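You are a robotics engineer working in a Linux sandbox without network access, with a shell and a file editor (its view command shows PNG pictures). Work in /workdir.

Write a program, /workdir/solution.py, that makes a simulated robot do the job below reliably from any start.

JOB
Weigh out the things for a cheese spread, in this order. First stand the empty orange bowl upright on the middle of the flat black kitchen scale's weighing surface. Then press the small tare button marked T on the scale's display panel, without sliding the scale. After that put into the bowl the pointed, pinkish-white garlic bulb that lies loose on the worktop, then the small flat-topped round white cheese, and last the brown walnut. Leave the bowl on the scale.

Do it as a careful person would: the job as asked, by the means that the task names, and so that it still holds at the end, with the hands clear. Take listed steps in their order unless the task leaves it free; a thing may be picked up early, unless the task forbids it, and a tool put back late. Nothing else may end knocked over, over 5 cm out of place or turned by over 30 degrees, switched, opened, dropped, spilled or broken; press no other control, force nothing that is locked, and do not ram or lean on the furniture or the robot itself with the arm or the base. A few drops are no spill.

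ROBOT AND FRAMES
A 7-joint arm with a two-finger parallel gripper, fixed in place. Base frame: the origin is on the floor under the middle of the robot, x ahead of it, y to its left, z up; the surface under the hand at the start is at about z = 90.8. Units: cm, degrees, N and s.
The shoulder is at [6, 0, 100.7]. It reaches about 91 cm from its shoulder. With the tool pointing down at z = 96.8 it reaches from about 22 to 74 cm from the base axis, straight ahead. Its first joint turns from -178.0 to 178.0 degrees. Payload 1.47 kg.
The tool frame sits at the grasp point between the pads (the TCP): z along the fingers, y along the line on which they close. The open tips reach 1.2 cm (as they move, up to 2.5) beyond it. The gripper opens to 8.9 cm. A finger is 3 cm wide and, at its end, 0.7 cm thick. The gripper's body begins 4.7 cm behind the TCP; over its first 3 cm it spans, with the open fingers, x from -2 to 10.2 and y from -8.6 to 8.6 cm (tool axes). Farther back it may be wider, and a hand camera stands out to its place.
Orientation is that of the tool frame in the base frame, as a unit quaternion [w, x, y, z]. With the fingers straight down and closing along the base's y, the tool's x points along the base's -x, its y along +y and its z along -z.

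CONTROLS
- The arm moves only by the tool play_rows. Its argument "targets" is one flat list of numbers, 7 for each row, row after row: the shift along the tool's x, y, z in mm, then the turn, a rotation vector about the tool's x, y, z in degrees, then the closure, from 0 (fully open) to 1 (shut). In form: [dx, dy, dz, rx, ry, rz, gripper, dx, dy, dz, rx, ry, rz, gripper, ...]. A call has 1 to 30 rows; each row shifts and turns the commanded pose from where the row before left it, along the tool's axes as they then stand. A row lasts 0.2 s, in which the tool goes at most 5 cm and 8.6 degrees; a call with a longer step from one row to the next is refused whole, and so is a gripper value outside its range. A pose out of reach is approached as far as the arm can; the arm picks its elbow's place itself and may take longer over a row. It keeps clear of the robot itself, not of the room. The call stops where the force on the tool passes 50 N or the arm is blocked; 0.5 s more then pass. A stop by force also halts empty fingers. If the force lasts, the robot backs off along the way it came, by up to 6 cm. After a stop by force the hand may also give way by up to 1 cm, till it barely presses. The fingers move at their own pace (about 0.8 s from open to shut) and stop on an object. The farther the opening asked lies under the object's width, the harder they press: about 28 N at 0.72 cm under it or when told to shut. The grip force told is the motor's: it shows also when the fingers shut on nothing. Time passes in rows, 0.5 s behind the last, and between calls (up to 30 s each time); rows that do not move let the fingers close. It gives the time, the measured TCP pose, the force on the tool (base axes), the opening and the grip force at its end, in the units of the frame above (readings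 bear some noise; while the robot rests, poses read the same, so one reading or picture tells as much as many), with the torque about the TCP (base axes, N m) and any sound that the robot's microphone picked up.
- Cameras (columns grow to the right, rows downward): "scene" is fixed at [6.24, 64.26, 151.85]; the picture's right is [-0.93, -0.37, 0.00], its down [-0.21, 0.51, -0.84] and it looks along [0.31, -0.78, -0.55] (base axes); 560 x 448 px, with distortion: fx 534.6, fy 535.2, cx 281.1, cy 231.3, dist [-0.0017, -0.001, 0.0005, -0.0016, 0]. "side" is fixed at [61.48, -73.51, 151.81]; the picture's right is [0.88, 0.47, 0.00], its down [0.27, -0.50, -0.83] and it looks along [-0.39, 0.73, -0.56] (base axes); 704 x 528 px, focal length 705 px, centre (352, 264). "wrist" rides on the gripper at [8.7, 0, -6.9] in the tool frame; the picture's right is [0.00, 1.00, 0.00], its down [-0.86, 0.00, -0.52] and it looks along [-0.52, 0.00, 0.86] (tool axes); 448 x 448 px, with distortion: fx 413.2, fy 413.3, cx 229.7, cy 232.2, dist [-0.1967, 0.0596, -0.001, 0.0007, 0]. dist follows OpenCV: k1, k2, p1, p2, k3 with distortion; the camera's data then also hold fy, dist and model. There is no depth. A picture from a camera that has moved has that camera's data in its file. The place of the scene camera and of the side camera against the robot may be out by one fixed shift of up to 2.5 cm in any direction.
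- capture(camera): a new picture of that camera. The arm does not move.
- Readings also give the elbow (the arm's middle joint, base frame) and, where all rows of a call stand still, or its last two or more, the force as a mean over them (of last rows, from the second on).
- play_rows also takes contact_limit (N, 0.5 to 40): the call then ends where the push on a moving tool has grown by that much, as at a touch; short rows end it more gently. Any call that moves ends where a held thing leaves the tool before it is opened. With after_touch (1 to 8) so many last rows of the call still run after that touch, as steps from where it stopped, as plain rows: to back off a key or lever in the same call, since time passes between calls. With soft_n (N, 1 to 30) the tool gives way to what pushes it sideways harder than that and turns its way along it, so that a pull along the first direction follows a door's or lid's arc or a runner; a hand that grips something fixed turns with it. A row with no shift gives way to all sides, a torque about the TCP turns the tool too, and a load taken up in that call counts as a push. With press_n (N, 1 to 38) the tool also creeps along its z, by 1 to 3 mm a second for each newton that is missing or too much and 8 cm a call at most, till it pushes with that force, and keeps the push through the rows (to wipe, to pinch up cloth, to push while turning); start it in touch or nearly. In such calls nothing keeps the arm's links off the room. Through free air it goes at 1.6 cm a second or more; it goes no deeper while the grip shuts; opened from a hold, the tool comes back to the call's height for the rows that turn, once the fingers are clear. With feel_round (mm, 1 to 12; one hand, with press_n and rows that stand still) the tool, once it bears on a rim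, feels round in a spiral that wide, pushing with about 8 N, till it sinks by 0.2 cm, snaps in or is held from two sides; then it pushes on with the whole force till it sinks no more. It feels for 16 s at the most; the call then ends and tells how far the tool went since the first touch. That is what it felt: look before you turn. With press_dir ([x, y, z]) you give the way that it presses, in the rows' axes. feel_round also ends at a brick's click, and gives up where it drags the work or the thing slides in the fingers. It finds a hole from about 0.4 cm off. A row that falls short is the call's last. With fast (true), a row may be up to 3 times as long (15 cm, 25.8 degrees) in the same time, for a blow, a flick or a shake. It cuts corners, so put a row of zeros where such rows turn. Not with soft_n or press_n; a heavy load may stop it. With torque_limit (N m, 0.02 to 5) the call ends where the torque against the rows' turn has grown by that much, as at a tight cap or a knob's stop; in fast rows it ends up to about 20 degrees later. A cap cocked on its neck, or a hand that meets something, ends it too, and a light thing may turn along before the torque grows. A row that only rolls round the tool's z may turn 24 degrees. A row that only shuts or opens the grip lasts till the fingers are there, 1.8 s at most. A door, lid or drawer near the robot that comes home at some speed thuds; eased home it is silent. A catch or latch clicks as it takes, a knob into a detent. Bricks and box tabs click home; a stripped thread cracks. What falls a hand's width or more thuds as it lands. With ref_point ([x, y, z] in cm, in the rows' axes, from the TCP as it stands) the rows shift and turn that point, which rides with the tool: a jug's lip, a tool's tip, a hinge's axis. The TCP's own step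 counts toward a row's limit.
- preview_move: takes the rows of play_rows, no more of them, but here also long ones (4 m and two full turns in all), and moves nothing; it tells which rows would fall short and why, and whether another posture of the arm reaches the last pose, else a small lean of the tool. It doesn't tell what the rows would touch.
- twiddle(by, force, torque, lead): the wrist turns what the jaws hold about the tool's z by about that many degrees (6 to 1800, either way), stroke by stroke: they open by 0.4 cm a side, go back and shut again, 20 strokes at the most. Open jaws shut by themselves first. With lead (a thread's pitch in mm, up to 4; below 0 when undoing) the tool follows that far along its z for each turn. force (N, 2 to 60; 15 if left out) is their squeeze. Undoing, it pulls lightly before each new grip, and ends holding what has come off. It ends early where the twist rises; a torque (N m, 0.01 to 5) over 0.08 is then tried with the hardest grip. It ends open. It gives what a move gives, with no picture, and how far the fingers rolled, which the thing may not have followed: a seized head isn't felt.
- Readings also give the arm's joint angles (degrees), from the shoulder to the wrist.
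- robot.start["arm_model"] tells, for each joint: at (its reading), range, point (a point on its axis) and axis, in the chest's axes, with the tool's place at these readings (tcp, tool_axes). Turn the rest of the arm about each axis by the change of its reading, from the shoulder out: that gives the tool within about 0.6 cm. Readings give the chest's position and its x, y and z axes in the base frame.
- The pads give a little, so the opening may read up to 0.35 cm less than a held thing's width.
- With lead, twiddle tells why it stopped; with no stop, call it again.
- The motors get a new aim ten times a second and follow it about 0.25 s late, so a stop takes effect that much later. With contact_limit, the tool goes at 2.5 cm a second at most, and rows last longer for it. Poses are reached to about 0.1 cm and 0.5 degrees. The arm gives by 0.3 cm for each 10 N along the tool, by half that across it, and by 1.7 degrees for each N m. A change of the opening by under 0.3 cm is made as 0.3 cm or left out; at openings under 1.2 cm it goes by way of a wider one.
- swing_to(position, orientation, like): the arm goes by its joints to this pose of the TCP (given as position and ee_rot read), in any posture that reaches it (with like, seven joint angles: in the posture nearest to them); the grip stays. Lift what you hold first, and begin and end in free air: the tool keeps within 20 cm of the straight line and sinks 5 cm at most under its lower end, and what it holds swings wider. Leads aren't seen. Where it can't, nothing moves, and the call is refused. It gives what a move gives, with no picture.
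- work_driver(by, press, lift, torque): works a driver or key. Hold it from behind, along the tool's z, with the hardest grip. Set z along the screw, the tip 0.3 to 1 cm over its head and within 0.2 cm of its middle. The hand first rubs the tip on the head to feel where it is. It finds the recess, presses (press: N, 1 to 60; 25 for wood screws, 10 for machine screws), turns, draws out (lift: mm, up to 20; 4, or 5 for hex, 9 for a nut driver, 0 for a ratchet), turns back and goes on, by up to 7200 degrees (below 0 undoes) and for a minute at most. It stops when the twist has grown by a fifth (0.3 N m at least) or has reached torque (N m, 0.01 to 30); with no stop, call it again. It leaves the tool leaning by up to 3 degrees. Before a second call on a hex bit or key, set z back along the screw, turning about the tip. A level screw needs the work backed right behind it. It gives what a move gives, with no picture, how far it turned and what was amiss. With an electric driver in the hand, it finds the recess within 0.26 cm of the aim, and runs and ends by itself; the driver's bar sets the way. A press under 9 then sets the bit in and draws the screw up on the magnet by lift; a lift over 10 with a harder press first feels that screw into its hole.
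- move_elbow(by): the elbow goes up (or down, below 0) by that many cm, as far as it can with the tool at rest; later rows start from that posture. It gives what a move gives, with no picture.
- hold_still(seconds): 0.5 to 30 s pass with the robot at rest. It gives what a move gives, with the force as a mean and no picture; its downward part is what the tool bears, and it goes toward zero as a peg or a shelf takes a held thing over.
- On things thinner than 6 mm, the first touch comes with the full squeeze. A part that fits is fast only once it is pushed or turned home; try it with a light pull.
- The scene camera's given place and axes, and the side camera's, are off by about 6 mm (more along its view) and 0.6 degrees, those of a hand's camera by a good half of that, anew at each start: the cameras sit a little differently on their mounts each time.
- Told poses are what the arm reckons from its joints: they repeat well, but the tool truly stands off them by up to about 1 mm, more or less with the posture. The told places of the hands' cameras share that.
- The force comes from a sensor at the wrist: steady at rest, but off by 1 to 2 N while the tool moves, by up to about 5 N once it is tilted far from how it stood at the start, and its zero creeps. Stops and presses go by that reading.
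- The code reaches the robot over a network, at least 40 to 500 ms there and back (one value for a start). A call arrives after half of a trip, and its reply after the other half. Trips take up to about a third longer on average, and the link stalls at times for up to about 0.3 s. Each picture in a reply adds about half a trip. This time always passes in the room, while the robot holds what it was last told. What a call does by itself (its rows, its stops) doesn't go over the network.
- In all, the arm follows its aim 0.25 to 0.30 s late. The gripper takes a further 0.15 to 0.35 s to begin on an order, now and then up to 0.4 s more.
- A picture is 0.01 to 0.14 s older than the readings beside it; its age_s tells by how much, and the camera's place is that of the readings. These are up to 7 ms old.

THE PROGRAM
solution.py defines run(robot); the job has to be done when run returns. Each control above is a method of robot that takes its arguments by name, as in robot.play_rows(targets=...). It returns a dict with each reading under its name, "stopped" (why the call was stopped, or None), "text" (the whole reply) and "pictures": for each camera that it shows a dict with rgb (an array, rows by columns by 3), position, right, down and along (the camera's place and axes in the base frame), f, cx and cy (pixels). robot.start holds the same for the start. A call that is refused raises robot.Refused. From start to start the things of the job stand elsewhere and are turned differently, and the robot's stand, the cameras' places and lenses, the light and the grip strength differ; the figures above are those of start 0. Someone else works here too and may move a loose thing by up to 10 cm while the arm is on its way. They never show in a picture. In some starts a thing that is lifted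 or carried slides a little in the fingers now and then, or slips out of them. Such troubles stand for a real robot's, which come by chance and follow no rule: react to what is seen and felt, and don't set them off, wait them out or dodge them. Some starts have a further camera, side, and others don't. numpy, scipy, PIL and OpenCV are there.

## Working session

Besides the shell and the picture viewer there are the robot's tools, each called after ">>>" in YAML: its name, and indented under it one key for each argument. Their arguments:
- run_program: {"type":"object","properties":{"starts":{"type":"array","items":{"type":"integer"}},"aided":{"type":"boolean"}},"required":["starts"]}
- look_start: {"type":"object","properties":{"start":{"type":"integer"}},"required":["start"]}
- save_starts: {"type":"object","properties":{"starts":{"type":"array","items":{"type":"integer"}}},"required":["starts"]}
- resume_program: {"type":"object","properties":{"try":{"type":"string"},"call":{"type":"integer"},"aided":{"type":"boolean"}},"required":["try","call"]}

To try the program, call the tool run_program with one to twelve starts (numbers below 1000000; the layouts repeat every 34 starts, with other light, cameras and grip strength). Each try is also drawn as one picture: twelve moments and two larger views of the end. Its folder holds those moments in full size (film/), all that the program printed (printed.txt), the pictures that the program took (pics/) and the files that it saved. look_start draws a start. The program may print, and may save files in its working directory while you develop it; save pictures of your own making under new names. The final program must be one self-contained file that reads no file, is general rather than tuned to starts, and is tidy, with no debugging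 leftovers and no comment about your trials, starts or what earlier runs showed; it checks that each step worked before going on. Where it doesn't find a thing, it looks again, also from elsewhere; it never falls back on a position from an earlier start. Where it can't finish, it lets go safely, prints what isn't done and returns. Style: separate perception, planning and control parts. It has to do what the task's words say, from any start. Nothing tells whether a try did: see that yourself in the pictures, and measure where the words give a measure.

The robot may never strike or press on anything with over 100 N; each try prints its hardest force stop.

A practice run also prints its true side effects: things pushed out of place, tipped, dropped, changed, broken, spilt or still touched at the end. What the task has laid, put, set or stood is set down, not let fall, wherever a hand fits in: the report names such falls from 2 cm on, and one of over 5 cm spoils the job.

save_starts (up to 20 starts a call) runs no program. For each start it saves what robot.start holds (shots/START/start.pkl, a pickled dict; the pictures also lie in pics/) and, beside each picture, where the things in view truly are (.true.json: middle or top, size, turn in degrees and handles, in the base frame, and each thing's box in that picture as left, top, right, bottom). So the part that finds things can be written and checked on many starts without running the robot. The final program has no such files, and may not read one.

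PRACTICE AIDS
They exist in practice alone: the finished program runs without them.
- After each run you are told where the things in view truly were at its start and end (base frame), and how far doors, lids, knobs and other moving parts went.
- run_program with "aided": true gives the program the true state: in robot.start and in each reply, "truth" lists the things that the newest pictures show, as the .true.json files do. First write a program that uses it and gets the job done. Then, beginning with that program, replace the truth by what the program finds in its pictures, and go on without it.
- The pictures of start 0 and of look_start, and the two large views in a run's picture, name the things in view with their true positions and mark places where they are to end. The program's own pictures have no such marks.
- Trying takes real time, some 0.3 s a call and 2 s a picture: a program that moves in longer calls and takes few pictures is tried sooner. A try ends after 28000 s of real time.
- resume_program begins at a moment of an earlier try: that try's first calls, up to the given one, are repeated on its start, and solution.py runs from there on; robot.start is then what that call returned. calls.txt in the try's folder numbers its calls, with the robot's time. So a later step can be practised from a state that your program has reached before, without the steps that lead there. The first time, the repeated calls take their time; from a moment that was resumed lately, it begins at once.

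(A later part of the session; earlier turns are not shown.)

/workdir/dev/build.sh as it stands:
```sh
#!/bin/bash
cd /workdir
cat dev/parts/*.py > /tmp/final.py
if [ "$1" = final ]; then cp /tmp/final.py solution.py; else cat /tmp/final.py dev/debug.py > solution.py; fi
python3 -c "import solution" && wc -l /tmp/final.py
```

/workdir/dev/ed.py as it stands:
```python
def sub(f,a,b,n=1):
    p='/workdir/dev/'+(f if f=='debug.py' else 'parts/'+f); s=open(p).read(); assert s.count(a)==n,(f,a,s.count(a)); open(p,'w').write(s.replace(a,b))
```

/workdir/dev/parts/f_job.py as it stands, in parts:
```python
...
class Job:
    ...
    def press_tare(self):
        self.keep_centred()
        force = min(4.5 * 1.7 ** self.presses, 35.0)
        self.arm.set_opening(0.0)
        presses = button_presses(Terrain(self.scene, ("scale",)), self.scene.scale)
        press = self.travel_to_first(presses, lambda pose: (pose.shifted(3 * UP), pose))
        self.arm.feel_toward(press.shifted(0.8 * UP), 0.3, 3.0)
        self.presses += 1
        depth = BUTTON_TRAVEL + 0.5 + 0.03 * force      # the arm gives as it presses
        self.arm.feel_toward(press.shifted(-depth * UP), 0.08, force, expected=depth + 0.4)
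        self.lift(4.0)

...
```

>>> run_program:
  starts: [114,115,116,117,118,119,120,121,122,123,124]

```text
start 114: the program ran to its end; ended at 290 s after 208 calls; force stops 0; side effects: none; picture: runs/028_start114/film.png
truly, at the start (base frame, cm): cereal bowl middle [54.9, 5.5, 94.9], turned -175.0 degrees; kitchen scale pan top [55.3, 22.2, 93.2], turned -90.0 degrees; kitchen scale tare button middle [44.9, 16.7, 93.3], slid to -0.0 (shut 0.0, open 0.2); garlic middle [40.1, -0.9, 93.7], turned 108.0 degrees; goat cheese middle [45.7, -35.1, 92.9], turned 101.0 degrees; walnut middle [53.2, -16.4, 92.5], turned 20.0 degrees; kitchen scale middle [53.5, 22.2, 92.3], turned -90.0 degrees
truly, at the end (base frame, cm): cereal bowl middle [55.6, 22.1, 96.7], turned -164.0 degrees; kitchen scale pan top [55.3, 22.2, 93.2], turned -90.0 degrees; kitchen scale tare button middle [44.9, 16.7, 93.3], slid to -0.0 (shut 0.0, open 0.2); garlic middle [56.7, 23.0, 97.0], turned 86.0 degrees; goat cheese middle [53.6, 21.5, 98.0], turned 165.0 degrees; walnut middle [59.3, 24.0, 98.9], turned -10.0 degrees; kitchen scale middle [53.5, 22.2, 92.3], turned -90.0 degrees; garlic jar lid middle [82.5, 8.6, 107.0], turned -180.0 degrees; wooden spoon middle [83.7, 35.5, 107.8], turned 180.0 degrees; garlic jar middle [82.5, 8.6, 98.4], turned -180.0 degrees; garlic middle [82.2, 12.0, 94.0], turned 27.0 degrees
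truly, parts that move: kitchen scale tare button slides from 0 (shut) to 2 (open) mm: -0 at the start, -0 to 1.4 on the way, -0 at the end
Done: the bowl stands on the tared scale with the garlic, the cheese and the walnut in it.

start 115: the program ran to its end; ended at 422 s after 246 calls; force stops 0; side effects: none; picture: runs/028_start115/film.png
truly, at the start (base frame, cm): cereal bowl middle [51.7, 2.8, 93.8], turned 80.0 degrees; kitchen scale pan top [53.5, 21.6, 92.1], turned -92.0 degrees; kitchen scale tare button middle [42.9, 16.5, 92.2], slid to -0.0 (shut 0.0, open 0.2); garlic middle [50.0, -31.8, 92.6], turned -44.0 degrees; goat cheese middle [37.8, -26.3, 91.8], turned -86.0 degrees; walnut middle [48.7, -12.1, 91.4], turned 28.0 degrees; kitchen scale middle [51.7, 21.7, 91.2], turned -92.0 degrees
truly, at the end (base frame, cm): cereal bowl middle [53.2, 21.8, 95.6], turned 81.0 degrees; kitchen scale pan top [53.5, 21.6, 92.1], turned -92.0 degrees; kitchen scale tare button middle [42.9, 16.5, 92.2], slid to -0.0 (shut 0.0, open 0.2); garlic middle [54.4, 22.3, 95.9], turned 59.0 degrees; goat cheese middle [51.1, 21.4, 97.0], turned -59.0 degrees; walnut middle [57.1, 21.6, 97.0], turned 21.0 degrees; kitchen scale middle [51.7, 21.7, 91.2], turned -92.0 degrees; garlic jar lid middle [80.2, 5.5, 105.9], turned 178.0 degrees; wooden spoon middle [82.3, 32.5, 106.7], turned 178.0 degrees; garlic jar middle [80.2, 5.5, 97.3], turned 178.0 degrees; garlic middle [80.0, 9.0, 92.9], turned 25.0 degrees
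truly, parts that move: kitchen scale tare button slides from 0 (shut) to 2 (open) mm: -0 at the start, -0 to 0.9 on the way, -0 at the end; pan cupboard right door turns from 0 (shut) to 92 (open) degrees: 0 at the start, 0 to 0 on the way, 0 at the end
Trying to put the cheese into the bowl: a move did not reach its end (stopped in row 17: the held thing left the tool; the commanded pose is now the measured one).
Done: the bowl stands on the tared scale with the garlic, the cheese and the walnut in it.

start 116: the program ran to its end; ended at 389 s after 246 calls; force stops 0; side effects: none; picture: runs/028_start116/film.png
truly, at the start (base frame, cm): cereal bowl middle [44.8, 29.8, 94.0], turned 103.0 degrees; kitchen scale pan top [20.1, 46.2, 92.3], turned -46.0 degrees; kitchen scale tare button middle [16.5, 35.0, 92.4], slid to -0.0 (shut 0.0, open 0.2); garlic middle [29.1, 14.7, 92.8], turned 33.0 degrees; goat cheese middle [67.0, 4.5, 92.0], turned 26.0 degrees; walnut middle [38.4, 11.6, 91.6], turned 135.0 degrees
truly, at the end (base frame, cm): cereal bowl middle [19.9, 46.2, 95.8], turned 133.0 degrees; kitchen scale pan top [20.1, 46.2, 92.3], turned -46.0 degrees; kitchen scale tare button middle [16.5, 35.0, 92.4], slid to -0.0 (shut 0.0, open 0.2); garlic middle [20.0, 47.5, 96.1], turned 120.0 degrees; goat cheese middle [19.1, 44.2, 97.1], turned 160.0 degrees; walnut middle [23.2, 48.3, 97.2], turned -145.0 degrees; kitchen scale middle [18.8, 44.9, 91.4], turned -46.0 degrees; garlic jar lid middle [47.8, 56.7, 106.1], turned -136.0 degrees; wooden spoon middle [29.8, 76.9, 106.9], turned -136.0 degrees; garlic jar middle [47.8, 56.7, 97.5], turned -136.0 degrees; garlic middle [45.2, 59.0, 93.0], turned 71.0 degrees
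truly, parts that move: kitchen scale tare button slides from 0 (shut) to 2 (open) mm: -0 at the start, -0 to 0.7 on the way, -0 at the end; air fryer timer dial turns from 0 (shut) to 270 (open) degrees: 0 at the start, 0 to 0 on the way, 0 at the end; air fryer drawer slides from 0 (shut) to 210 (open) mm: 0 at the start, 0 to 0 on the way, 0 at the end; air fryer heat dial turns from 0 (shut) to 240 (open) degrees: 0 at the start, 0 to 0 on the way, 0 at the end
Trying to put the cheese into the bowl: a move did not reach its end (stopped in row 7: the held thing left the tool; the commanded pose is now the measured one).
Done: the bowl stands on the tared scale with the garlic, the cheese and the walnut in it.

start 117: the program ran to its end; ended at 355 s after 207 calls; force stops 0; side effects: none; picture: runs/028_start117/film.png
truly, at the start (base frame, cm): cereal bowl middle [17.6, 40.1, 94.5], turned 20.0 degrees; kitchen scale pan top [7.0, 57.1, 92.8], turned -46.0 degrees; kitchen scale tare button middle [3.4, 45.9, 92.9], slid to -0.0 (shut 0.0, open 0.2); garlic middle [35.7, 8.1, 93.3], turned -145.0 degrees; goat cheese middle [39.1, 19.0, 92.5], turned -114.0 degrees; walnut middle [30.8, 30.6, 92.2], turned 77.0 degrees; kitchen scale middle [5.7, 55.9, 91.9], turned -46.0 degrees; garlic jar lid middle [45.2, 56.8, 106.6], turned -136.0 degrees; wooden spoon middle [27.3, 77.0, 107.4], turned -136.0 degrees
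truly, at the end (base frame, cm): cereal bowl middle [7.1, 57.0, 96.3], turned 19.0 degrees; kitchen scale pan top [7.0, 57.1, 92.8], turned -46.0 degrees; kitchen scale tare button middle [3.4, 45.9, 92.9], slid to -0.0 (shut 0.0, open 0.2); garlic middle [7.6, 58.7, 96.6], turned -70.0 degrees; goat cheese middle [7.1, 55.4, 97.3], turned -36.0 degrees; walnut middle [7.5, 61.2, 98.8], turned 85.0 degrees; kitchen scale middle [5.7, 55.9, 91.9], turned -46.0 degrees; wooden spoon middle [27.3, 77.0, 107.4], turned -136.0 degrees; garlic jar lid middle [45.2, 56.8, 106.6], turned -136.0 degrees; short spatula middle [34.3, 78.1, 104.6], turned -136.0 degrees; utensil pot middle [31.0, 77.9, 99.0], turned -136.0 degrees
truly, parts that move: kitchen scale tare button slides from 0 (shut) to 2 (open) mm: -0 at the start, -0 to 0.8 on the way, -0 at the end; air fryer timer dial turns from 0 (shut) to 270 (open) degrees: 0 at the start, 0 to 0 on the way, 0 at the end; cooker timer knob turns from 0 (shut) to 300 (open) degrees: 0 at the start, 0 to 0 on the way, 0 at the end; plate warmer knob turns from 0 (shut) to 160 (open) degrees: 0 at the start, 0 to 0 on the way, 0 at the end; pan cupboard right door turns from 0 (shut) to 92 (open) degrees: 0 at the start, 0 to 0 on the way, 0 at the end
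Done: the bowl stands on the tared scale with the garlic, the cheese and the walnut in it.

start 118: the program ran to its end; ended at 329 s after 225 calls; force stops 0; side effects: none; picture: runs/028_start118/film.png
truly, at the start (base frame, cm): cereal bowl middle [32.6, 23.2, 95.5], turned -39.0 degrees; kitchen scale pan top [21.4, 44.8, 93.8], turned -45.0 degrees; kitchen scale tare button middle [17.8, 33.6, 93.9], slid to -0.0 (shut 0.0, open 0.2); garlic middle [56.4, -4.4, 94.3], turned 17.0 degrees; goat cheese middle [51.4, 23.4, 93.5], turned 124.0 degrees; walnut middle [46.8, 17.2, 93.1], turned 16.0 degrees; kitchen scale middle [20.1, 43.5, 92.9], turned -45.0 degrees; garlic jar lid middle [46.8, 57.7, 107.6], turned -135.0 degrees; herb tin middle [62.7, 18.1, 94.3], turned -135.0 degrees
truly, at the end (base frame, cm): cereal bowl middle [21.3, 44.8, 97.3], turned -9.0 degrees; kitchen scale pan top [21.4, 44.8, 93.8], turned -45.0 degrees; kitchen scale tare button middle [17.8, 33.6, 93.9], slid to -0.0 (shut 0.0, open 0.2); garlic middle [21.7, 46.1, 97.6], turned 105.0 degrees; goat cheese middle [20.4, 43.0, 98.6], turned 157.0 degrees; walnut middle [23.5, 48.0, 98.9], turned 56.0 degrees; kitchen scale middle [20.1, 43.5, 92.9], turned -45.0 degrees; garlic jar lid middle [46.8, 57.7, 107.6], turned -135.0 degrees; garlic jar middle [46.8, 57.7, 99.0], turned -135.0 degrees; garlic middle [44.2, 60.0, 94.6], turned 71.0 degrees; wooden spoon middle [28.8, 77.8, 108.4], turned -136.0 degrees
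truly, parts that move: kitchen scale tare button slides from 0 (shut) to 2 (open) mm: -0 at the start, -0 to 1 on the way, -0 at the end
Trying to stand the bowl on the middle of the scale: the bowl does not seem to be where it was.
Done: the bowl stands on the tared scale with the garlic, the cheese and the walnut in it.

start 119: the program ran to its end; ended at 372 s after 228 calls; force stops 0; side effects: walnut was let fall 2 cm into its place; picture: runs/028_start119/film.png
truly, at the start (base frame, cm): cereal bowl middle [40.3, 32.9, 93.6], turned -132.0 degrees; kitchen scale pan top [26.0, 50.7, 91.9], turned -48.0 degrees; kitchen scale tare button middle [22.0, 39.7, 92.0], slid to -0.0 (shut 0.0, open 0.2); garlic middle [58.1, -1.9, 92.4], turned 172.0 degrees; goat cheese middle [56.7, 13.8, 91.6], turned 154.0 degrees; walnut middle [72.7, 12.4, 91.3], turned 15.0 degrees; kitchen scale middle [24.7, 49.5, 91.0], turned -48.0 degrees
truly, at the end (base frame, cm): cereal bowl middle [26.2, 50.7, 95.4], turned -100.0 degrees; kitchen scale pan top [26.0, 50.7, 91.9], turned -48.0 degrees; kitchen scale tare button middle [22.0, 39.7, 92.0], slid to -0.0 (shut 0.0, open 0.2); garlic middle [27.1, 52.2, 95.7], turned -74.0 degrees; goat cheese middle [25.8, 48.9, 96.5], turned -172.0 degrees; walnut middle [23.6, 53.0, 96.1], turned 108.0 degrees; kitchen scale middle [24.7, 49.5, 91.0], turned -48.0 degrees; wooden spoon middle [41.0, 76.6, 106.5], turned -139.0 degrees; garlic jar lid middle [58.1, 55.7, 105.7], turned -138.0 degrees; garlic jar middle [58.1, 55.7, 97.1], turned -138.0 degrees
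truly, parts that move: kitchen scale tare button slides from 0 (shut) to 2 (open) mm: -0 at the start, -0 to 1.4 on the way, -0 at the end
Trying to stand the bowl on the middle of the scale: the bowl does not seem to be where it was.
Done: the bowl stands on the tared scale with the garlic, the cheese and the walnut in it.

start 120: the program ran to its end; ended at 305 s after 206 calls; force stops 0; side effects: none; picture: runs/028_start120/film.png
truly, at the start (base frame, cm): cereal bowl middle [32.3, 32.9, 95.2], turned 48.0 degrees; kitchen scale pan top [20.0, 49.4, 93.5], turned -39.0 degrees; kitchen scale tare button middle [17.7, 37.9, 93.6], slid to -0.0 (shut 0.0, open 0.2); garlic middle [58.5, 12.5, 94.0], turned -102.0 degrees; goat cheese middle [55.0, 3.2, 93.2], turned 83.0 degrees; walnut middle [44.6, 26.0, 92.8], turned 36.0 degrees
truly, at the end (base frame, cm): cereal bowl middle [19.9, 49.5, 97.0], turned 79.0 degrees; kitchen scale pan top [20.0, 49.4, 93.5], turned -39.0 degrees; kitchen scale tare button middle [17.7, 37.9, 93.6], slid to -0.0 (shut 0.0, open 0.2); garlic middle [20.5, 50.9, 97.3], turned -57.0 degrees; goat cheese middle [19.5, 47.5, 98.3], turned 152.0 degrees; walnut middle [18.5, 53.1, 98.6], turned 114.0 degrees; kitchen scale middle [18.9, 48.1, 92.6], turned -39.0 degrees; garlic jar lid middle [45.0, 64.2, 107.3], turned -129.0 degrees; garlic jar middle [45.0, 64.2, 98.7], turned -129.0 degrees; garlic middle [42.1, 66.2, 94.3], turned 78.0 degrees
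truly, parts that move: kitchen scale tare button slides from 0 (shut) to 2 (open) mm: -0 at the start, -0 to 1.4 on the way, -0 at the end
Done: the bowl stands on the tared scale with the garlic, the cheese and the walnut in it.

start 121: the program ran to its end; ended at 347 s after 206 calls; force stops 0; side effects: none; picture: runs/028_start121/film.png
truly, at the start (base frame, cm): cereal bowl middle [58.6, 22.8, 95.0], turned 107.0 degrees; kitchen scale pan top [38.5, 37.1, 93.3], turned -51.0 degrees; kitchen scale tare button middle [33.8, 26.3, 93.4], slid to -0.0 (shut 0.0, open 0.2); garlic middle [53.6, -1.8, 93.8], turned -168.0 degrees; goat cheese middle [66.0, -1.3, 93.0], turned -1.0 degrees; walnut middle [79.0, -4.2, 92.6], turned 128.0 degrees; kitchen scale middle [37.1, 36.0, 92.4], turned -51.0 degrees
truly, at the end (base frame, cm): cereal bowl middle [38.4, 37.0, 96.8], turned 137.0 degrees; kitchen scale pan top [38.5, 37.1, 93.3], turned -51.0 degrees; kitchen scale tare button middle [33.8, 26.3, 93.4], slid to -0.0 (shut 0.0, open 0.2); garlic middle [39.6, 38.3, 97.1], turned -112.0 degrees; goat cheese middle [37.3, 35.5, 98.0], turned 33.0 degrees; walnut middle [41.8, 39.8, 98.3], turned 116.0 degrees; kitchen scale middle [37.1, 36.0, 92.4], turned -51.0 degrees; garlic jar lid middle [61.9, 51.5, 107.1], turned -141.0 degrees; garlic jar middle [61.9, 51.5, 98.5], turned -141.0 degrees; garlic middle [59.5, 54.0, 94.1], turned 66.0 degrees
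truly, parts that move: kitchen scale tare button slides from 0 (shut) to 2 (open) mm: -0 at the start, -0 to 1.3 on the way, -0 at the end; air fryer drawer slides from 0 (shut) to 210 (open) mm: 0 at the start, 0 to 0 on the way, 0 at the end
Done: the bowl stands on the tared scale with the garlic, the cheese and the walnut in it.

start 122: the program ran to its end; ended at 335 s after 223 calls; force stops 0; side effects: none; picture: runs/028_start122/film.png
truly, at the start (base frame, cm): cereal bowl middle [26.6, 28.0, 93.8], turned -27.0 degrees; kitchen scale pan top [11.6, 50.3, 92.1], turned -41.0 degrees; kitchen scale tare button middle [8.9, 38.8, 92.2], slid to -0.0 (shut 0.0, open 0.2); garlic middle [51.2, 13.6, 92.6], turned 46.0 degrees; goat cheese middle [57.1, -1.1, 91.8], turned -161.0 degrees; walnut middle [42.2, 38.4, 91.4], turned -12.0 degrees; herb tin middle [54.8, 26.7, 92.6], turned -131.0 degrees
truly, at the end (base frame, cm): cereal bowl middle [11.8, 50.1, 95.6], turned 17.0 degrees; kitchen scale pan top [11.6, 50.3, 92.1], turned -41.0 degrees; kitchen scale tare button middle [8.9, 38.8, 92.2], slid to -0.0 (shut 0.0, open 0.2); garlic middle [11.2, 51.6, 95.9], turned 116.0 degrees; goat cheese middle [11.6, 48.4, 96.6], turned -61.0 degrees; walnut middle [13.9, 53.5, 96.6], turned 133.0 degrees; kitchen scale middle [10.4, 48.9, 91.2], turned -41.0 degrees; wooden spoon middle [29.9, 78.7, 106.7], turned -132.0 degrees
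truly, parts that move: kitchen scale tare button slides from 0 (shut) to 2 (open) mm: -0 at the start, -0 to 1 on the way, -0 at the end; cooker timer knob turns from 0 (shut) to 300 (open) degrees: 0 at the start, 0 to 0 on the way, 0 at the end
Trying to stand the bowl on the middle of the scale: the bowl does not seem to be where it was.
Done: the bowl stands on the tared scale with the garlic, the cheese and the walnut in it.

start 123: the program ran to its end; ended at 298 s after 207 calls; force stops 0; side effects: none; picture: runs/028_start123/film.png
truly, at the start (base frame, cm): cereal bowl middle [46.3, 10.7, 94.6], turned 65.0 degrees; kitchen scale pan top [38.1, 30.1, 92.9], turned -87.0 degrees; kitchen scale tare button middle [28.0, 24.1, 93.0], slid to -0.0 (shut 0.0, open 0.2); garlic middle [35.7, -29.9, 93.4], turned 138.0 degrees; goat cheese middle [42.9, -21.8, 92.6], turned 93.0 degrees; walnut middle [40.9, -8.7, 92.2], turned -148.0 degrees; garlic jar lid middle [73.6, 9.8, 106.7], turned -177.0 degrees; kitchen scale middle [36.3, 30.1, 92.0], turned -87.0 degrees; herb tin middle [51.1, -17.3, 93.4], turned 3.0 degrees; garlic jar middle [73.6, 9.8, 98.1], turned -177.0 degrees
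truly, at the end (base frame, cm): cereal bowl middle [38.0, 30.0, 96.4], turned 95.0 degrees; kitchen scale pan top [38.1, 30.1, 92.9], turned -87.0 degrees; kitchen scale tare button middle [28.0, 24.1, 93.0], slid to -0.0 (shut 0.0, open 0.2); garlic middle [39.7, 30.8, 96.8], turned -93.0 degrees; goat cheese middle [36.4, 29.4, 97.4], turned 111.0 degrees; walnut middle [41.0, 27.8, 97.6], turned 78.0 degrees; kitchen scale middle [36.3, 30.1, 92.0], turned -87.0 degrees
truly, parts that move: kitchen scale tare button slides from 0 (shut) to 2 (open) mm: -0 at the start, -0 to 1.3 on the way, -0 at the end
Done: the bowl stands on the tared scale with the garlic, the cheese and the walnut in it.

start 124: the program ran to its end; ended at 368 s after 261 calls; force stops 0; side effects: none; picture: runs/028_start124/film.png
truly, at the start (base frame, cm): cereal bowl middle [37.2, 20.8, 94.6], turned -35.0 degrees; kitchen scale pan top [28.5, 37.8, 92.9], turned -41.0 degrees; kitchen scale tare button middle [25.7, 26.3, 93.0], slid to -0.0 (shut 0.0, open 0.2); garlic middle [62.7, 20.2, 93.4], turned -29.0 degrees; goat cheese middle [59.0, -4.1, 92.6], turned 80.0 degrees; walnut middle [63.2, 8.9, 92.3], turned -20.0 degrees; kitchen scale middle [27.3, 36.4, 92.0], turned -41.0 degrees; garlic jar lid middle [48.4, 56.5, 106.7], turned -131.0 degrees; garlic jar middle [48.4, 56.5, 98.1], turned -131.0 degrees; garlic middle [52.7, 54.2, 93.5], turned -55.0 degrees; garlic middle [45.6, 58.6, 93.7], turned 75.0 degrees; garlic middle [52.0, 58.4, 93.6], turned 9.0 degrees
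truly, at the end (base frame, cm): cereal bowl middle [28.3, 38.1, 96.4], turned -6.0 degrees; kitchen scale pan top [28.5, 37.8, 92.9], turned -41.0 degrees; kitchen scale tare button middle [25.7, 26.3, 93.0], slid to -0.0 (shut 0.0, open 0.2); garlic middle [28.9, 39.6, 96.8], turned 71.0 degrees; goat cheese middle [26.8, 37.0, 97.6], turned 161.0 degrees; walnut middle [31.5, 37.1, 97.5], turned -22.0 degrees; kitchen scale middle [27.3, 36.4, 92.0], turned -41.0 degrees; garlic jar lid middle [48.4, 56.5, 106.7], turned -131.0 degrees; garlic jar middle [48.4, 56.5, 98.1], turned -131.0 degrees; garlic middle [45.6, 58.6, 93.7], turned 75.0 degrees
truly, parts that move: kitchen scale tare button slides from 0 (shut) to 2 (open) mm: -0 at the start, -0 to 1 on the way, -0 at the end; air fryer timer dial turns from 0 (shut) to 270 (open) degrees: 0 at the start, 0 to 0 on the way, 0 at the end
Trying to put the cheese into the bowl: the cheese does not seem to be where it was.
Trying to put the cheese into the bowl: a move did not reach its end (stopped in row 12: the held thing left the tool; the commanded pose is now the measured one).
Done: the bowl stands on the tared scale with the garlic, the cheese and the walnut in it.
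```

```bash
cd /workdir && for r in 027_start5 026_start5 027_start1 026_start12 021_start104; do grep -A9 ">> press_tare" runs/$r/trace.txt | grep "travel_to_first\| 4.5 t=" | sed 's/the force on the tool changed by as much as was asked; the commanded pose is now the measured one//' | cut -c1-330; done; sed -i '/^BOWL_RADIUS/d' dev/parts/a_base.py; grep -n "\[1[0-9][0-9]\] play n=[0-9]* 3.0" runs/027_start5/trace.txt | head -5 | cut -c1-120
```

```text
   = travel_to_first Pose([27.49 34.65 94.67] roll -17 lean [0. 0. 0.])
      [130] play n=21 4.5 t=168.6 p=[27.52, 34.68, 94.64] F=[-0.5, 0.1, 3.0] w=0.00(0.00) gf=22.4 J3=4 ['heard: click', "stopped in row 16: the force on the tool changed by as much as was asked; the commanded pose now lies on the row's line, as far along as the tool got"]
   = travel_to_first Pose([27.4  34.68 94.7 ] roll -17 lean [0. 0. 0.])
      [139] play n=20 4.5 t=187.7 p=[27.4, 34.74, 94.61] F=[-0.5, -0.5, 2.8] w=0.00(0.00) gf=22.0 J3=6 ['heard: click', "stopped in row 16: the force on the tool changed by as much as was asked; the commanded pose now lies on the row's line, as far along as the tool got"]
   = travel_to_first Pose([23.97 31.6  95.59] roll 0 lean [0. 0. 0.])
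      [130] play n=20 4.5 t=204.1 p=[24.02, 31.63, 95.23] F=[-0.1, 0.1, 1.9] w=0.00(0.00) gf=21.0 J3=9 ['heard: click', "stopped in row 19: the force on the tool changed by as much as was asked; the commanded pose now lies on the row's line, as far along as the tool got"]
   = travel_to_first Pose([44.82 16.79 95.83] roll -7 lean [0. 0. 0.])
      [119] play n=21 4.5 t=164.5 p=[44.88, 16.82, 95.72] F=[-1.0, -0.3, 2.5] w=0.00(0.00) gf=21.9 J3=2 ['heard: click', "stopped in row 16: the force on the tool changed by as much as was asked; the commanded pose now lies on the row's line, as far along as the tool got"]
   = travel_to_first Pose([20.3  50.02 95.26] roll -1 lean [0. 0. 0.])
      [92] play n=21 4.5 t=152.4 p=[20.27, 50.05, 95.16] F=[0.1, -0.2, 2.1] w=0.00(0.00) gf=21.9 J3=0 ['heard: click', "stopped in row 17: the force on the tool changed by as much as was asked; the commanded pose now lies on the row's line, as far along as the tool got"]
72:      [107] play n=22 3.0 t=134.7 p=[38.71, 43.14, 97.98] F=[-0.2, 0.2, 0.5] w=4.19(4.20) gf=0.0 J3=-12 
83:      [118] play n=5 3.0 t=146.8 p=[26.3, 48.72, 98.14] F=[-0.1, 0.3, -2.3] w=1.12(0.00) gf=27.2 J3=-16 
101:      [129] play n=8 3.0 t=164.8 p=[27.49, 34.65, 95.45] F=[0.3, 0.2, 0.4] w=0.00(0.00) gf=22.4 J3=5 
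130:      [149] play n=17 3.0 t=192.0 p=[55.09, 9.5, 93.25] F=[0.0, 0.3, 0.1] w=7.01(6.97) gf=0.0 J3=-1 
176:      [182] play n=17 3.0 t=236.1 p=[36.73, 33.33, 93.46] F=[0.0, 0.3, 0.1] w=7.01(7.03) gf=0.0 J3=1 
```

```bash
cd /workdir && python3 - <<'EOF'
import sys; sys.path.insert(0,'dev')
from ed import sub
sub('f_job.py','min(4.5 * 1.7 ** self.presses, 35.0)','min(8.0 * 1.7 ** self.presses, 35.0)')
EOF
dev/build.sh final && cp solution.py dev/final_v3.py
```

```text
1527 /tmp/final.py
```

>>> run_program:
  starts: [125,126,127,128,129,130,131,132,133,134,135]

```text
start 125: the program ran to its end; ended at 311 s after 213 calls; force stops 0; side effects: none; picture: runs/029_start125/film.png
truly, at the start (base frame, cm): cereal bowl middle [39.7, 39.6, 95.0], turned 20.0 degrees; kitchen scale pan top [28.1, 58.2, 93.3], turned -47.0 degrees; kitchen scale tare button middle [24.3, 47.1, 93.4], slid to -0.0 (shut 0.0, open 0.2); garlic middle [50.1, 15.1, 93.8], turned -178.0 degrees; goat cheese middle [57.6, 8.4, 93.0], turned 128.0 degrees; walnut middle [53.7, 34.1, 92.7], turned -85.0 degrees
truly, at the end (base frame, cm): cereal bowl middle [39.7, 39.1, 95.0], turned 10.0 degrees; kitchen scale pan top [28.1, 58.2, 93.3], turned -47.0 degrees; kitchen scale tare button middle [24.3, 47.1, 93.4], slid to -0.0 (shut 0.0, open 0.2); garlic middle [50.1, 15.1, 93.8], turned -178.0 degrees; goat cheese middle [57.6, 8.4, 93.0], turned 128.0 degrees; walnut middle [53.7, 34.1, 92.7], turned -85.0 degrees; kitchen scale middle [26.8, 57.0, 92.4], turned -47.0 degrees; wooden spoon middle [39.9, 76.2, 108.0], turned -137.0 degrees; garlic jar lid middle [57.5, 55.8, 107.1], turned -137.0 degrees; short spatula middle [46.9, 77.1, 105.2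], turned -137.0 degrees; utensil pot middle [43.6, 77.0, 99.5], turned -137.0 degrees; long spatula middle [46.3, 79.5, 107.3], turned -137.0 degrees; garlic jar middle [57.5, 55.8, 98.5], turned -137.0 degrees; garlic middle [55.0, 58.1, 94.1], turned 70.0 degrees
truly, parts that move: kitchen scale tare button slides from 0 (shut) to 2 (open) mm: -0 at the start, -0 to -0 on the way, -0 at the end
Trying to stand the bowl on the middle of the scale: no way to get there was found.
Trying to stand the bowl on the middle of the scale: no way to get there was found.
Trying to stand the bowl on the middle of the scale: no way to get there was found.
Trying to stand the bowl on the middle of the scale: no way to get there was found.
Trying to stand the bowl on the middle of the scale: no way to get there was found.
Trying to stand the bowl on the middle of the scale: no way to get there was found.
Not done: stand the bowl on the middle of the scale; press the tare button; put the garlic into the bowl; put the cheese into the bowl; put the walnut into the bowl; leave the bowl on the scale.

start 126: the program ran to its end; ended at 307 s after 209 calls; force stops 0; side effects: none; picture: runs/029_start126/film.png
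truly, at the start (base frame, cm): cereal bowl middle [46.2, 22.4, 94.4], turned 8.0 degrees; kitchen scale pan top [27.8, 48.9, 92.7], turned -47.0 degrees; kitchen scale tare button middle [23.9, 37.8, 92.8], slid to -0.0 (shut 0.0, open 0.2); garlic middle [71.2, 9.0, 93.2], turned -116.0 degrees; goat cheese middle [58.1, -0.8, 92.4], turned -103.0 degrees; walnut middle [58.1, 28.6, 92.1], turned 50.0 degrees
truly, at the end (base frame, cm): cereal bowl middle [27.8, 48.8, 96.2], turned 55.0 degrees; kitchen scale pan top [27.8, 48.9, 92.7], turned -47.0 degrees; kitchen scale tare button middle [23.9, 37.8, 92.8], slid to -0.0 (shut 0.0, open 0.2); garlic middle [28.4, 50.4, 96.5], turned -66.0 degrees; goat cheese middle [26.8, 47.3, 97.2], turned -36.0 degrees; walnut middle [31.4, 48.9, 97.1], turned 46.0 degrees; kitchen scale middle [26.5, 47.7, 91.8], turned -47.0 degrees; garlic jar lid middle [57.3, 57.1, 106.5], turned -137.0 degrees; wooden spoon middle [39.8, 77.7, 107.3], turned -138.0 degrees; garlic jar middle [57.3, 57.1, 97.9], turned -137.0 degrees; garlic middle [54.7, 59.5, 93.5], turned 69.0 degrees
truly, parts that move: kitchen scale tare button slides from 0 (shut) to 2 (open) mm: -0 at the start, -0 to 0.9 on the way, -0 at the end
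Done: the bowl stands on the tared scale with the garlic, the cheese and the walnut in it.

start 127: the program ran to its end; ended at 295 s after 206 calls; force stops 0; side effects: none; picture: runs/029_start127/film.png
truly, at the start (base frame, cm): cereal bowl middle [23.8, 36.5, 94.5], turned 131.0 degrees; kitchen scale pan top [15.7, 62.7, 92.8], turned -47.0 degrees; kitchen scale tare button middle [11.9, 51.6, 92.9], slid to -0.0 (shut 0.0, open 0.2); garlic middle [37.0, 33.5, 93.3], turned -79.0 degrees; goat cheese middle [44.7, 22.0, 92.5], turned -21.0 degrees; walnut middle [54.1, 26.3, 92.2], turned -20.0 degrees; herb tin middle [56.4, 35.2, 93.3], turned -137.0 degrees; garlic jar lid middle [56.6, 59.0, 106.6], turned -137.0 degrees
truly, at the end (base frame, cm): cereal bowl middle [15.5, 62.8, 96.3], turned 161.0 degrees; kitchen scale pan top [15.7, 62.7, 92.8], turned -47.0 degrees; kitchen scale tare button middle [11.9, 51.6, 92.9], slid to -0.0 (shut 0.0, open 0.2); garlic middle [16.7, 64.2, 96.7], turned -60.0 degrees; goat cheese middle [14.6, 61.4, 97.4], turned 5.0 degrees; walnut middle [16.7, 67.2, 98.6], turned -11.0 degrees; kitchen scale middle [14.4, 61.5, 91.9], turned -47.0 degrees; wooden spoon middle [39.0, 79.5, 107.5], turned -137.0 degrees; short spatula middle [46.0, 80.4, 104.7], turned -137.0 degrees
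truly, parts that move: kitchen scale tare button slides from 0 (shut) to 2 (open) mm: -0 at the start, -0 to 1.5 on the way, -0 at the end; cooker timer knob turns from 0 (shut) to 300 (open) degrees: 0 at the start, 0 to 0 on the way, 0 at the end
Done: the bowl stands on the tared scale with the garlic, the cheese and the walnut in it.

start 128: the program ran to its end; ended at 400 s after 261 calls; force stops 0; side effects: none; picture: runs/029_start128/film.png
truly, at the start (base frame, cm): cereal bowl middle [31.9, 28.9, 95.2], turned -64.0 degrees; kitchen scale pan top [21.8, 46.3, 93.5], turned -40.0 degrees; kitchen scale tare button middle [19.4, 34.8, 93.6], slid to -0.0 (shut 0.0, open 0.2); garlic middle [63.0, 11.3, 94.0], turned -85.0 degrees; goat cheese middle [53.6, 7.9, 93.2], turned 54.0 degrees; walnut middle [49.6, 25.0, 92.9], turned -78.0 degrees; herb tin middle [65.5, 23.6, 94.0], turned -130.0 degrees; kitchen scale middle [20.7, 45.0, 92.6], turned -40.0 degrees; garlic jar lid middle [42.0, 65.0, 107.3], turned -130.0 degrees
truly, at the end (base frame, cm): cereal bowl middle [21.9, 46.2, 97.0], turned -32.0 degrees; kitchen scale pan top [21.8, 46.3, 93.5], turned -40.0 degrees; kitchen scale tare button middle [19.4, 34.8, 93.6], slid to -0.0 (shut 0.0, open 0.2); garlic middle [22.4, 47.8, 97.3], turned -65.0 degrees; goat cheese middle [21.5, 44.2, 98.3], turned 129.0 degrees; walnut middle [24.2, 49.6, 98.9], turned -102.0 degrees; kitchen scale middle [20.7, 45.0, 92.6], turned -40.0 degrees; garlic jar lid middle [42.0, 65.0, 107.3], turned -130.0 degrees; garlic jar middle [42.0, 65.0, 98.7], turned -130.0 degrees; garlic middle [39.2, 67.0, 94.3], turned 77.0 degrees
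truly, parts that move: kitchen scale tare button slides from 0 (shut) to 2 (open) mm: -0 at the start, -0 to 0.9 on the way, -0 at the end
Trying to stand the bowl on the middle of the scale: the bowl does not seem to be where it was.
Trying to put the cheese into the bowl: a move did not reach its end (stopped in row 3: the held thing left the tool; the commanded pose is now the measured one).
Done: the bowl stands on the tared scale with the garlic, the cheese and the walnut in it.

start 129: the program ran to its end; ended at 368 s after 225 calls; force stops 0; side effects: none; picture: runs/029_start129/film.png
truly, at the start (base frame, cm): cereal bowl middle [17.3, 37.0, 95.0], turned -29.0 degrees; kitchen scale pan top [5.6, 54.5, 93.3], turned -42.0 degrees; kitchen scale tare button middle [2.8, 43.1, 93.4], slid to -0.0 (shut 0.0, open 0.2); garlic middle [37.5, 17.3, 93.8], turned -38.0 degrees; goat cheese middle [55.7, 8.5, 93.0], turned 180.0 degrees; walnut middle [23.6, 45.8, 92.7], turned 102.0 degrees; herb tin middle [48.4, 30.2, 93.8], turned -132.0 degrees; garlic jar lid middle [47.8, 53.0, 107.1], turned -132.0 degrees; garlic jar middle [47.8, 53.0, 98.5], turned -132.0 degrees; garlic middle [45.1, 55.2, 94.1], turned 75.0 degrees; garlic middle [52.2, 50.6, 93.8], turned -55.0 degrees; kitchen scale middle [4.4, 53.2, 92.4], turned -42.0 degrees; wooden spoon middle [28.7, 72.0, 107.9], turned -133.0 degrees
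truly, at the end (base frame, cm): cereal bowl middle [5.5, 54.5, 96.8], turned -17.0 degrees; kitchen scale pan top [5.6, 54.5, 93.3], turned -42.0 degrees; kitchen scale tare button middle [2.8, 43.1, 93.4], slid to -0.0 (shut 0.0, open 0.2); garlic middle [5.7, 56.3, 97.3], turned -38.0 degrees; goat cheese middle [5.6, 52.9, 97.8], turned -117.0 degrees; walnut middle [5.7, 58.9, 99.2], turned 107.0 degrees; kitchen scale middle [4.4, 53.2, 92.4], turned -42.0 degrees; wooden spoon middle [28.7, 72.0, 107.9], turned -133.0 degrees; utensil pot middle [32.3, 73.1, 99.5], turned -132.0 degrees
truly, parts that move: kitchen scale tare button slides from 0 (shut) to 2 (open) mm: -0 at the start, -0 to 1.1 on the way, -0 at the end
Trying to stand the bowl on the middle of the scale: the bowl does not seem to be where it was.
Done: the bowl stands on the tared scale with the garlic, the cheese and the walnut in it.

start 130: the program ran to its end; ended at 320 s after 209 calls; force stops 0; side effects: none; picture: runs/029_start130/film.png
truly, at the start (base frame, cm): cereal bowl middle [54.5, 13.0, 94.9], turned -175.0 degrees; kitchen scale pan top [53.9, 35.3, 93.2], turned -93.0 degrees; kitchen scale tare button middle [43.2, 30.4, 93.3], slid to -0.0 (shut 0.0, open 0.2); garlic middle [49.2, -3.7, 93.7], turned -83.0 degrees; goat cheese middle [36.2, -22.8, 92.9], turned -169.0 degrees; walnut middle [57.7, -22.8, 92.6], turned -91.0 degrees; herb tin middle [61.9, -13.2, 93.7], turned 177.0 degrees
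truly, at the end (base frame, cm): cereal bowl middle [53.7, 35.6, 96.7], turned -145.0 degrees; kitchen scale pan top [53.9, 35.3, 93.2], turned -93.0 degrees; kitchen scale tare button middle [43.2, 30.4, 93.3], slid to -0.0 (shut 0.0, open 0.2); garlic middle [55.1, 36.4, 97.1], turned -98.0 degrees; goat cheese middle [52.2, 34.6, 97.8], turned -86.0 degrees; walnut middle [57.0, 33.5, 97.8], turned 3.0 degrees; kitchen scale middle [52.1, 35.4, 92.3], turned -93.0 degrees; wooden spoon middle [81.7, 22.9, 107.8], turned 176.0 degrees; cooker timer knob middle [36.9, 54.2, 85.0], turned to 0.0 degrees (shut 0.0, open 300.0)
truly, parts that move: kitchen scale tare button slides from 0 (shut) to 2 (open) mm: -0 at the start, -0 to 1.5 on the way, -0 at the end; cooker timer knob turns from 0 (shut) to 300 (open) degrees: 0 at the start, 0 to 0 on the way, 0 at the end; plate warmer knob turns from 0 (shut) to 160 (open) degrees: 0 at the start, 0 to 0 on the way, 0 at the end
Done: the bowl stands on the tared scale with the garlic, the cheese and the walnut in it.

start 131: the program ran to its end; ended at 333 s after 210 calls; force stops 0; side effects: none; picture: runs/029_start131/film.png
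truly, at the start (base frame, cm): cereal bowl middle [42.4, 36.9, 94.2], turned -109.0 degrees; kitchen scale pan top [22.3, 43.8, 92.5], turned -43.0 degrees; kitchen scale tare button middle [19.3, 32.4, 92.6], slid to -0.0 (shut 0.0, open 0.2); garlic middle [47.8, 9.4, 93.0], turned -69.0 degrees; goat cheese middle [62.3, 3.0, 92.2], turned -60.0 degrees; walnut middle [71.3, 11.8, 91.9], turned -124.0 degrees; kitchen scale middle [21.0, 42.4, 91.6], turned -43.0 degrees; garlic jar lid middle [48.3, 56.8, 106.3], turned -133.0 degrees
truly, at the end (base frame, cm): cereal bowl middle [22.5, 44.2, 96.0], turned -84.0 degrees; kitchen scale pan top [22.3, 43.8, 92.5], turned -43.0 degrees; kitchen scale tare button middle [19.3, 32.4, 92.6], slid to -0.0 (shut 0.0, open 0.2); garlic middle [22.9, 45.8, 96.4], turned -62.0 degrees; goat cheese middle [21.6, 42.6, 97.1], turned -9.0 degrees; walnut middle [26.4, 44.8, 98.1], turned -171.0 degrees; kitchen scale middle [21.0, 42.4, 91.6], turned -43.0 degrees; garlic jar lid middle [48.3, 56.8, 106.3], turned -133.0 degrees; garlic jar middle [48.3, 56.8, 97.7], turned -133.0 degrees; garlic middle [45.5, 59.0, 93.3], turned 74.0 degrees
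truly, parts that move: kitchen scale tare button slides from 0 (shut) to 2 (open) mm: -0 at the start, -0 to 1 on the way, -0 at the end
Done: the bowl stands on the tared scale with the garlic, the cheese and the walnut in it.

start 132: the program ran to its end; ended at 290 s after 209 calls; force stops 0; side effects: none; picture: runs/029_start132/film.png
truly, at the start (base frame, cm): cereal bowl middle [28.1, 39.9, 95.3], turned -42.0 degrees; kitchen scale pan top [7.0, 47.0, 93.6], turned -38.0 degrees; kitchen scale tare button middle [4.8, 35.5, 93.7], slid to -0.0 (shut 0.0, open 0.2); garlic middle [36.7, 17.4, 94.1], turned -126.0 degrees; goat cheese middle [51.1, 8.3, 93.3], turned 113.0 degrees; walnut middle [44.3, 32.3, 93.0], turned -59.0 degrees; kitchen scale middle [5.8, 45.6, 92.7], turned -38.0 degrees
truly, at the end (base frame, cm): cereal bowl middle [6.7, 46.9, 97.1], turned -11.0 degrees; kitchen scale pan top [7.0, 47.0, 93.6], turned -38.0 degrees; kitchen scale tare button middle [4.8, 35.5, 93.7], slid to -0.0 (shut 0.0, open 0.2); garlic middle [6.7, 48.5, 97.5], turned -64.0 degrees; goat cheese middle [7.0, 44.9, 98.4], turned -176.0 degrees; walnut middle [7.6, 50.8, 99.1], turned 80.0 degrees; kitchen scale middle [5.8, 45.6, 92.7], turned -38.0 degrees
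truly, parts that move: kitchen scale tare button slides from 0 (shut) to 2 (open) mm: -0 at the start, -0 to 1.1 on the way, -0 at the end; cooker timer knob turns from 0 (shut) to 300 (open) degrees: 0 at the start, 0 to 0 on the way, 0 at the end; plate warmer knob turns from 0 (shut) to 160 (open) degrees: 0 at the start, 0 to 0 on the way, 0 at the end
Done: the bowl stands on the tared scale with the garlic, the cheese and the walnut in it.

start 133: the program ran to its end; ended at 399 s after 227 calls; force stops 0; side effects: none; picture: runs/029_start133/film.png
truly, at the start (base frame, cm): cereal bowl middle [42.4, 22.4, 93.9], turned 18.0 degrees; kitchen scale pan top [33.0, 46.7, 92.2], turned -43.0 degrees; kitchen scale tare button middle [29.9, 35.3, 92.3], slid to -0.0 (shut 0.0, open 0.2); garlic middle [75.0, 1.8, 92.7], turned 157.0 degrees; goat cheese middle [81.5, 9.9, 91.9], turned -8.0 degrees; walnut middle [59.2, 24.8, 91.5], turned 92.0 degrees; kitchen scale middle [31.7, 45.4, 91.3], turned -43.0 degrees
truly, at the end (base frame, cm): cereal bowl middle [32.8, 46.7, 95.7], turned 32.0 degrees; kitchen scale pan top [33.0, 46.7, 92.2], turned -43.0 degrees; kitchen scale tare button middle [29.9, 35.3, 92.3], slid to -0.0 (shut 0.0, open 0.2); garlic middle [33.1, 48.1, 96.1], turned -146.0 degrees; goat cheese middle [32.0, 44.7, 97.1], turned 6.0 degrees; walnut middle [36.3, 48.5, 96.7], turned 88.0 degrees; kitchen scale middle [31.7, 45.4, 91.3], turned -43.0 degrees; garlic jar lid middle [56.4, 62.0, 106.0], turned -133.0 degrees; garlic jar middle [56.4, 62.0, 97.4], turned -133.0 degrees; garlic middle [53.7, 64.2, 93.0], turned 74.0 degrees
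truly, parts that move: kitchen scale tare button slides from 0 (shut) to 2 (open) mm: -0 at the start, -0 to 0.9 on the way, -0 at the end; air fryer timer dial turns from 0 (shut) to 270 (open) degrees: 0 at the start, 0 to 0 on the way, 0 at the end; air fryer drawer slides from 0 (shut) to 210 (open) mm: 0 at the start, 0 to 0 on the way, 0 at the end; air fryer heat dial turns from 0 (shut) to 240 (open) degrees: 0 at the start, 0 to 0 on the way, 0 at the end
Trying to put the cheese into the bowl: the cheese does not seem to be where it was.
Done: the bowl stands on the tared scale with the garlic, the cheese and the walnut in it.

start 134: the program ran to its end; ended at 332 s after 207 calls; force stops 0; side effects: none; picture: runs/029_start134/film.png
truly, at the start (base frame, cm): cereal bowl middle [63.1, -9.6, 95.1], turned -14.0 degrees; kitchen scale pan top [61.2, 12.8, 93.4], turned -96.0 degrees; kitchen scale tare button middle [50.2, 8.5, 93.5], slid to -0.0 (shut 0.0, open 0.2); garlic middle [48.7, -21.1, 93.9], turned 140.0 degrees; goat cheese middle [54.7, -36.3, 93.1], turned 100.0 degrees; walnut middle [58.1, -24.7, 92.7], turned 116.0 degrees; kitchen scale middle [59.4, 13.0, 92.5], turned -96.0 degrees
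truly, at the end (base frame, cm): cereal bowl middle [61.0, 13.0, 96.9], turned -14.0 degrees; kitchen scale pan top [61.2, 12.8, 93.4], turned -96.0 degrees; kitchen scale tare button middle [50.2, 8.5, 93.5], slid to -0.0 (shut 0.0, open 0.2); garlic middle [62.4, 13.6, 97.2], turned -92.0 degrees; goat cheese middle [59.2, 12.3, 98.0], turned 134.0 degrees; walnut middle [63.3, 10.0, 98.1], turned 157.0 degrees; kitchen scale middle [59.4, 13.0, 92.5], turned -96.0 degrees; wooden spoon middle [89.6, 10.6, 108.0], turned 173.0 degrees
truly, parts that move: kitchen scale tare button slides from 0 (shut) to 2 (open) mm: -0 at the start, -0 to 1.5 on the way, -0 at the end; cooker timer knob turns from 0 (shut) to 300 (open) degrees: 0 at the start, 0 to 0 on the way, 0 at the end; plate warmer knob turns from 0 (shut) to 160 (open) degrees: 0 at the start, 0 to 0 on the way, 0 at the end
Done: the bowl stands on the tared scale with the garlic, the cheese and the walnut in it.

start 135: the program ran to its end; ended at 312 s after 223 calls; force stops 0; side effects: none; picture: runs/029_start135/film.png
truly, at the start (base frame, cm): cereal bowl middle [41.9, 51.7, 93.9], turned -67.0 degrees; kitchen scale pan top [18.1, 63.3, 92.2], turned -43.0 degrees; kitchen scale tare button middle [15.0, 52.0, 92.4], slid to -0.0 (shut 0.0, open 0.2); garlic middle [54.9, 15.4, 92.8], turned -142.0 degrees; goat cheese middle [56.4, 28.2, 91.9], turned -75.0 degrees; walnut middle [52.4, 35.3, 91.6], turned -125.0 degrees; kitchen scale middle [16.9, 62.0, 91.3], turned -43.0 degrees
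truly, at the end (base frame, cm): cereal bowl middle [18.6, 63.4, 95.7], turned -39.0 degrees; kitchen scale pan top [18.1, 63.3, 92.2], turned -43.0 degrees; kitchen scale tare button middle [15.0, 52.0, 92.4], slid to -0.0 (shut 0.0, open 0.2); garlic middle [19.0, 65.1, 96.1], turned -61.0 degrees; goat cheese middle [18.1, 61.7, 96.8], turned -80.0 degrees; walnut middle [18.6, 68.1, 98.1], turned -71.0 degrees; kitchen scale middle [16.9, 62.0, 91.3], turned -43.0 degrees; garlic jar lid middle [46.3, 74.2, 106.0], turned -133.0 degrees; wooden spoon middle [27.4, 93.6, 106.9], turned -134.0 degrees; garlic jar middle [46.3, 74.2, 97.4], turned -133.0 degrees; garlic middle [43.6, 76.4, 93.0], turned 74.0 degrees
truly, parts that move: kitchen scale tare button slides from 0 (shut) to 2 (open) mm: -0 at the start, -0 to 1.4 on the way, -0 at the end; cooker timer knob turns from 0 (shut) to 300 (open) degrees: 0 at the start, 0 to 0 on the way, 0 at the end
Trying to stand the bowl on the middle of the scale: the bowl does not seem to be where it was.
Done: the bowl stands on the tared scale with the garlic, the cheese and the walnut in it.
```

```bash
cd /workdir && cat dev/t_route.py; cat runs/029_start125/pics/002_wrist.json; ls runs/029_start125/pics/*wrist.png | head -34 | xargs -n1 basename | tr '\n' ' '; dev/build.sh
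```

```text
import sys,time; sys.path.insert(0,'dev')
from data import *
S=load('abcd'); np.set_printoptions(precision=2,suppress=True,linewidth=200)
ims=[]
for run in sys.argv[1:]:
    V,z,st=newviews(S,run); th=V[25].truth
    p=th['kitchen scale pan']; sc=S.Scene(z,S.scale_frame(*p['top'],p['yaw']),standing=st)
    T=S.Terrain(sc); h=np.clip((T.heights-z)/34,0,1)
    im=cv2.applyColorMap((h*255).astype(np.uint8),cv2.COLORMAP_JET)[...,::-1].copy()
    for n,t in V[-1].truth.items():
        if n!='go' and 'centre' in t and t['centre'][2]>z: c=T._cells(np.array(t['centre'])); cv2.circle(im,c.tolist(),4,(255,255,255),-1); cv2.putText(im,n[:9],c.tolist(),0,0.6,(255,255,255),1)
    cv2.circle(im,T._cells(S.SHOULDER).tolist(),12,(255,255,0),-1); cv2.putText(im,run,(210,240),0,1,(255,255,0),2)
    ims.append(im[200:,200:])
mont(ims,min(4,len(ims)),W=1600)
{"position": [9.8, 43.84, 137.97], "right": [0.9965, -0.0845, 0.0009], "down": [-0.0841, -0.9911, 0.1041], "along": [-0.008, -0.1038, -0.9946], "f": 413.2, "cx": 229.7, "cy": 232.2, "fy": 413.3, "dist": [-0.1967, 0.0596, -0.001, 0.0007, 0], "model": "radial", "age_s": 0.026}000_wrist.png 002_wrist.png 005_wrist.png 007_wrist.png 009_wrist.png 012_wrist.png 014_wrist.png 016_wrist.png 019_wrist.png 021_wrist.png 023_wrist.png 025_wrist.png 028_wrist.png 030_wrist.png 032_wrist.png 035_wrist.png 037_wrist.png 039_wrist.png 042_wrist.png 044_wrist.png 046_wrist.png 049_wrist.png 057_wrist.png 061_wrist.png 065_wrist.png 068_wrist.png 072_wrist.png 078_wrist.png 081_wrist.png 101_wrist.png 104_wrist.png 110_wrist.png 112_wrist.png 131_wrist.png 1527 /tmp/final.py
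```

>>> run_program:
  starts: [125]
  aided: true

```text
start 125: the program ran to its end; ended at 311 s after 213 calls; force stops 0; side effects: none; picture: runs/030_start125/film.png
truly, at the start (base frame, cm): cereal bowl middle [39.7, 39.6, 95.0], turned 20.0 degrees; kitchen scale pan top [28.1, 58.2, 93.3], turned -47.0 degrees; kitchen scale tare button middle [24.3, 47.1, 93.4], slid to -0.0 (shut 0.0, open 0.2); garlic middle [50.1, 15.1, 93.8], turned -178.0 degrees; goat cheese middle [57.6, 8.4, 93.0], turned 128.0 degrees; walnut middle [53.7, 34.1, 92.7], turned -85.0 degrees
truly, at the end (base frame, cm): cereal bowl middle [39.9, 39.6, 95.0], turned 17.0 degrees; kitchen scale pan top [28.1, 58.2, 93.3], turned -47.0 degrees; kitchen scale tare button middle [24.3, 47.1, 93.4], slid to -0.0 (shut 0.0, open 0.2); garlic middle [50.1, 15.1, 93.8], turned -178.0 degrees; goat cheese middle [57.6, 8.4, 93.0], turned 128.0 degrees; walnut middle [53.7, 34.1, 92.7], turned -85.0 degrees; kitchen scale middle [26.8, 57.0, 92.4], turned -47.0 degrees; wooden spoon middle [39.9, 76.2, 108.0], turned -137.0 degrees; garlic jar lid middle [57.5, 55.8, 107.1], turned -137.0 degrees; short spatula middle [46.9, 77.1, 105.2], turned -137.0 degrees; utensil pot middle [43.6, 77.0, 99.5], turned -137.0 degrees; long spatula middle [46.3, 79.5, 107.3], turned -137.0 degrees; garlic jar middle [57.5, 55.8, 98.5], turned -137.0 degrees; garlic middle [55.0, 58.1, 94.1], turned 70.0 degrees
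truly, parts that move: kitchen scale tare button slides from 0 (shut) to 2 (open) mm: -0 at the start, -0 to -0 on the way, -0 at the end
Trying to stand the bowl on the middle of the scale: no way to get there was found.
Trying to stand the bowl on the middle of the scale: no way to get there was found.
Trying to stand the bowl on the middle of the scale: no way to get there was found.
Trying to stand the bowl on the middle of the scale: no way to get there was found.
Trying to stand the bowl on the middle of the scale: no way to get there was found.
Trying to stand the bowl on the middle of the scale: no way to get there was found.
Not done: stand the bowl on the middle of the scale; press the tare button; put the garlic into the bowl; put the cheese into the bowl; put the walnut into the bowl; leave the bowl on the scale.
END t 310.3 worktop 91.42 scale [28.1  58.29 93.22] bowl [40.03 39.57 91.42] cpu 28
```

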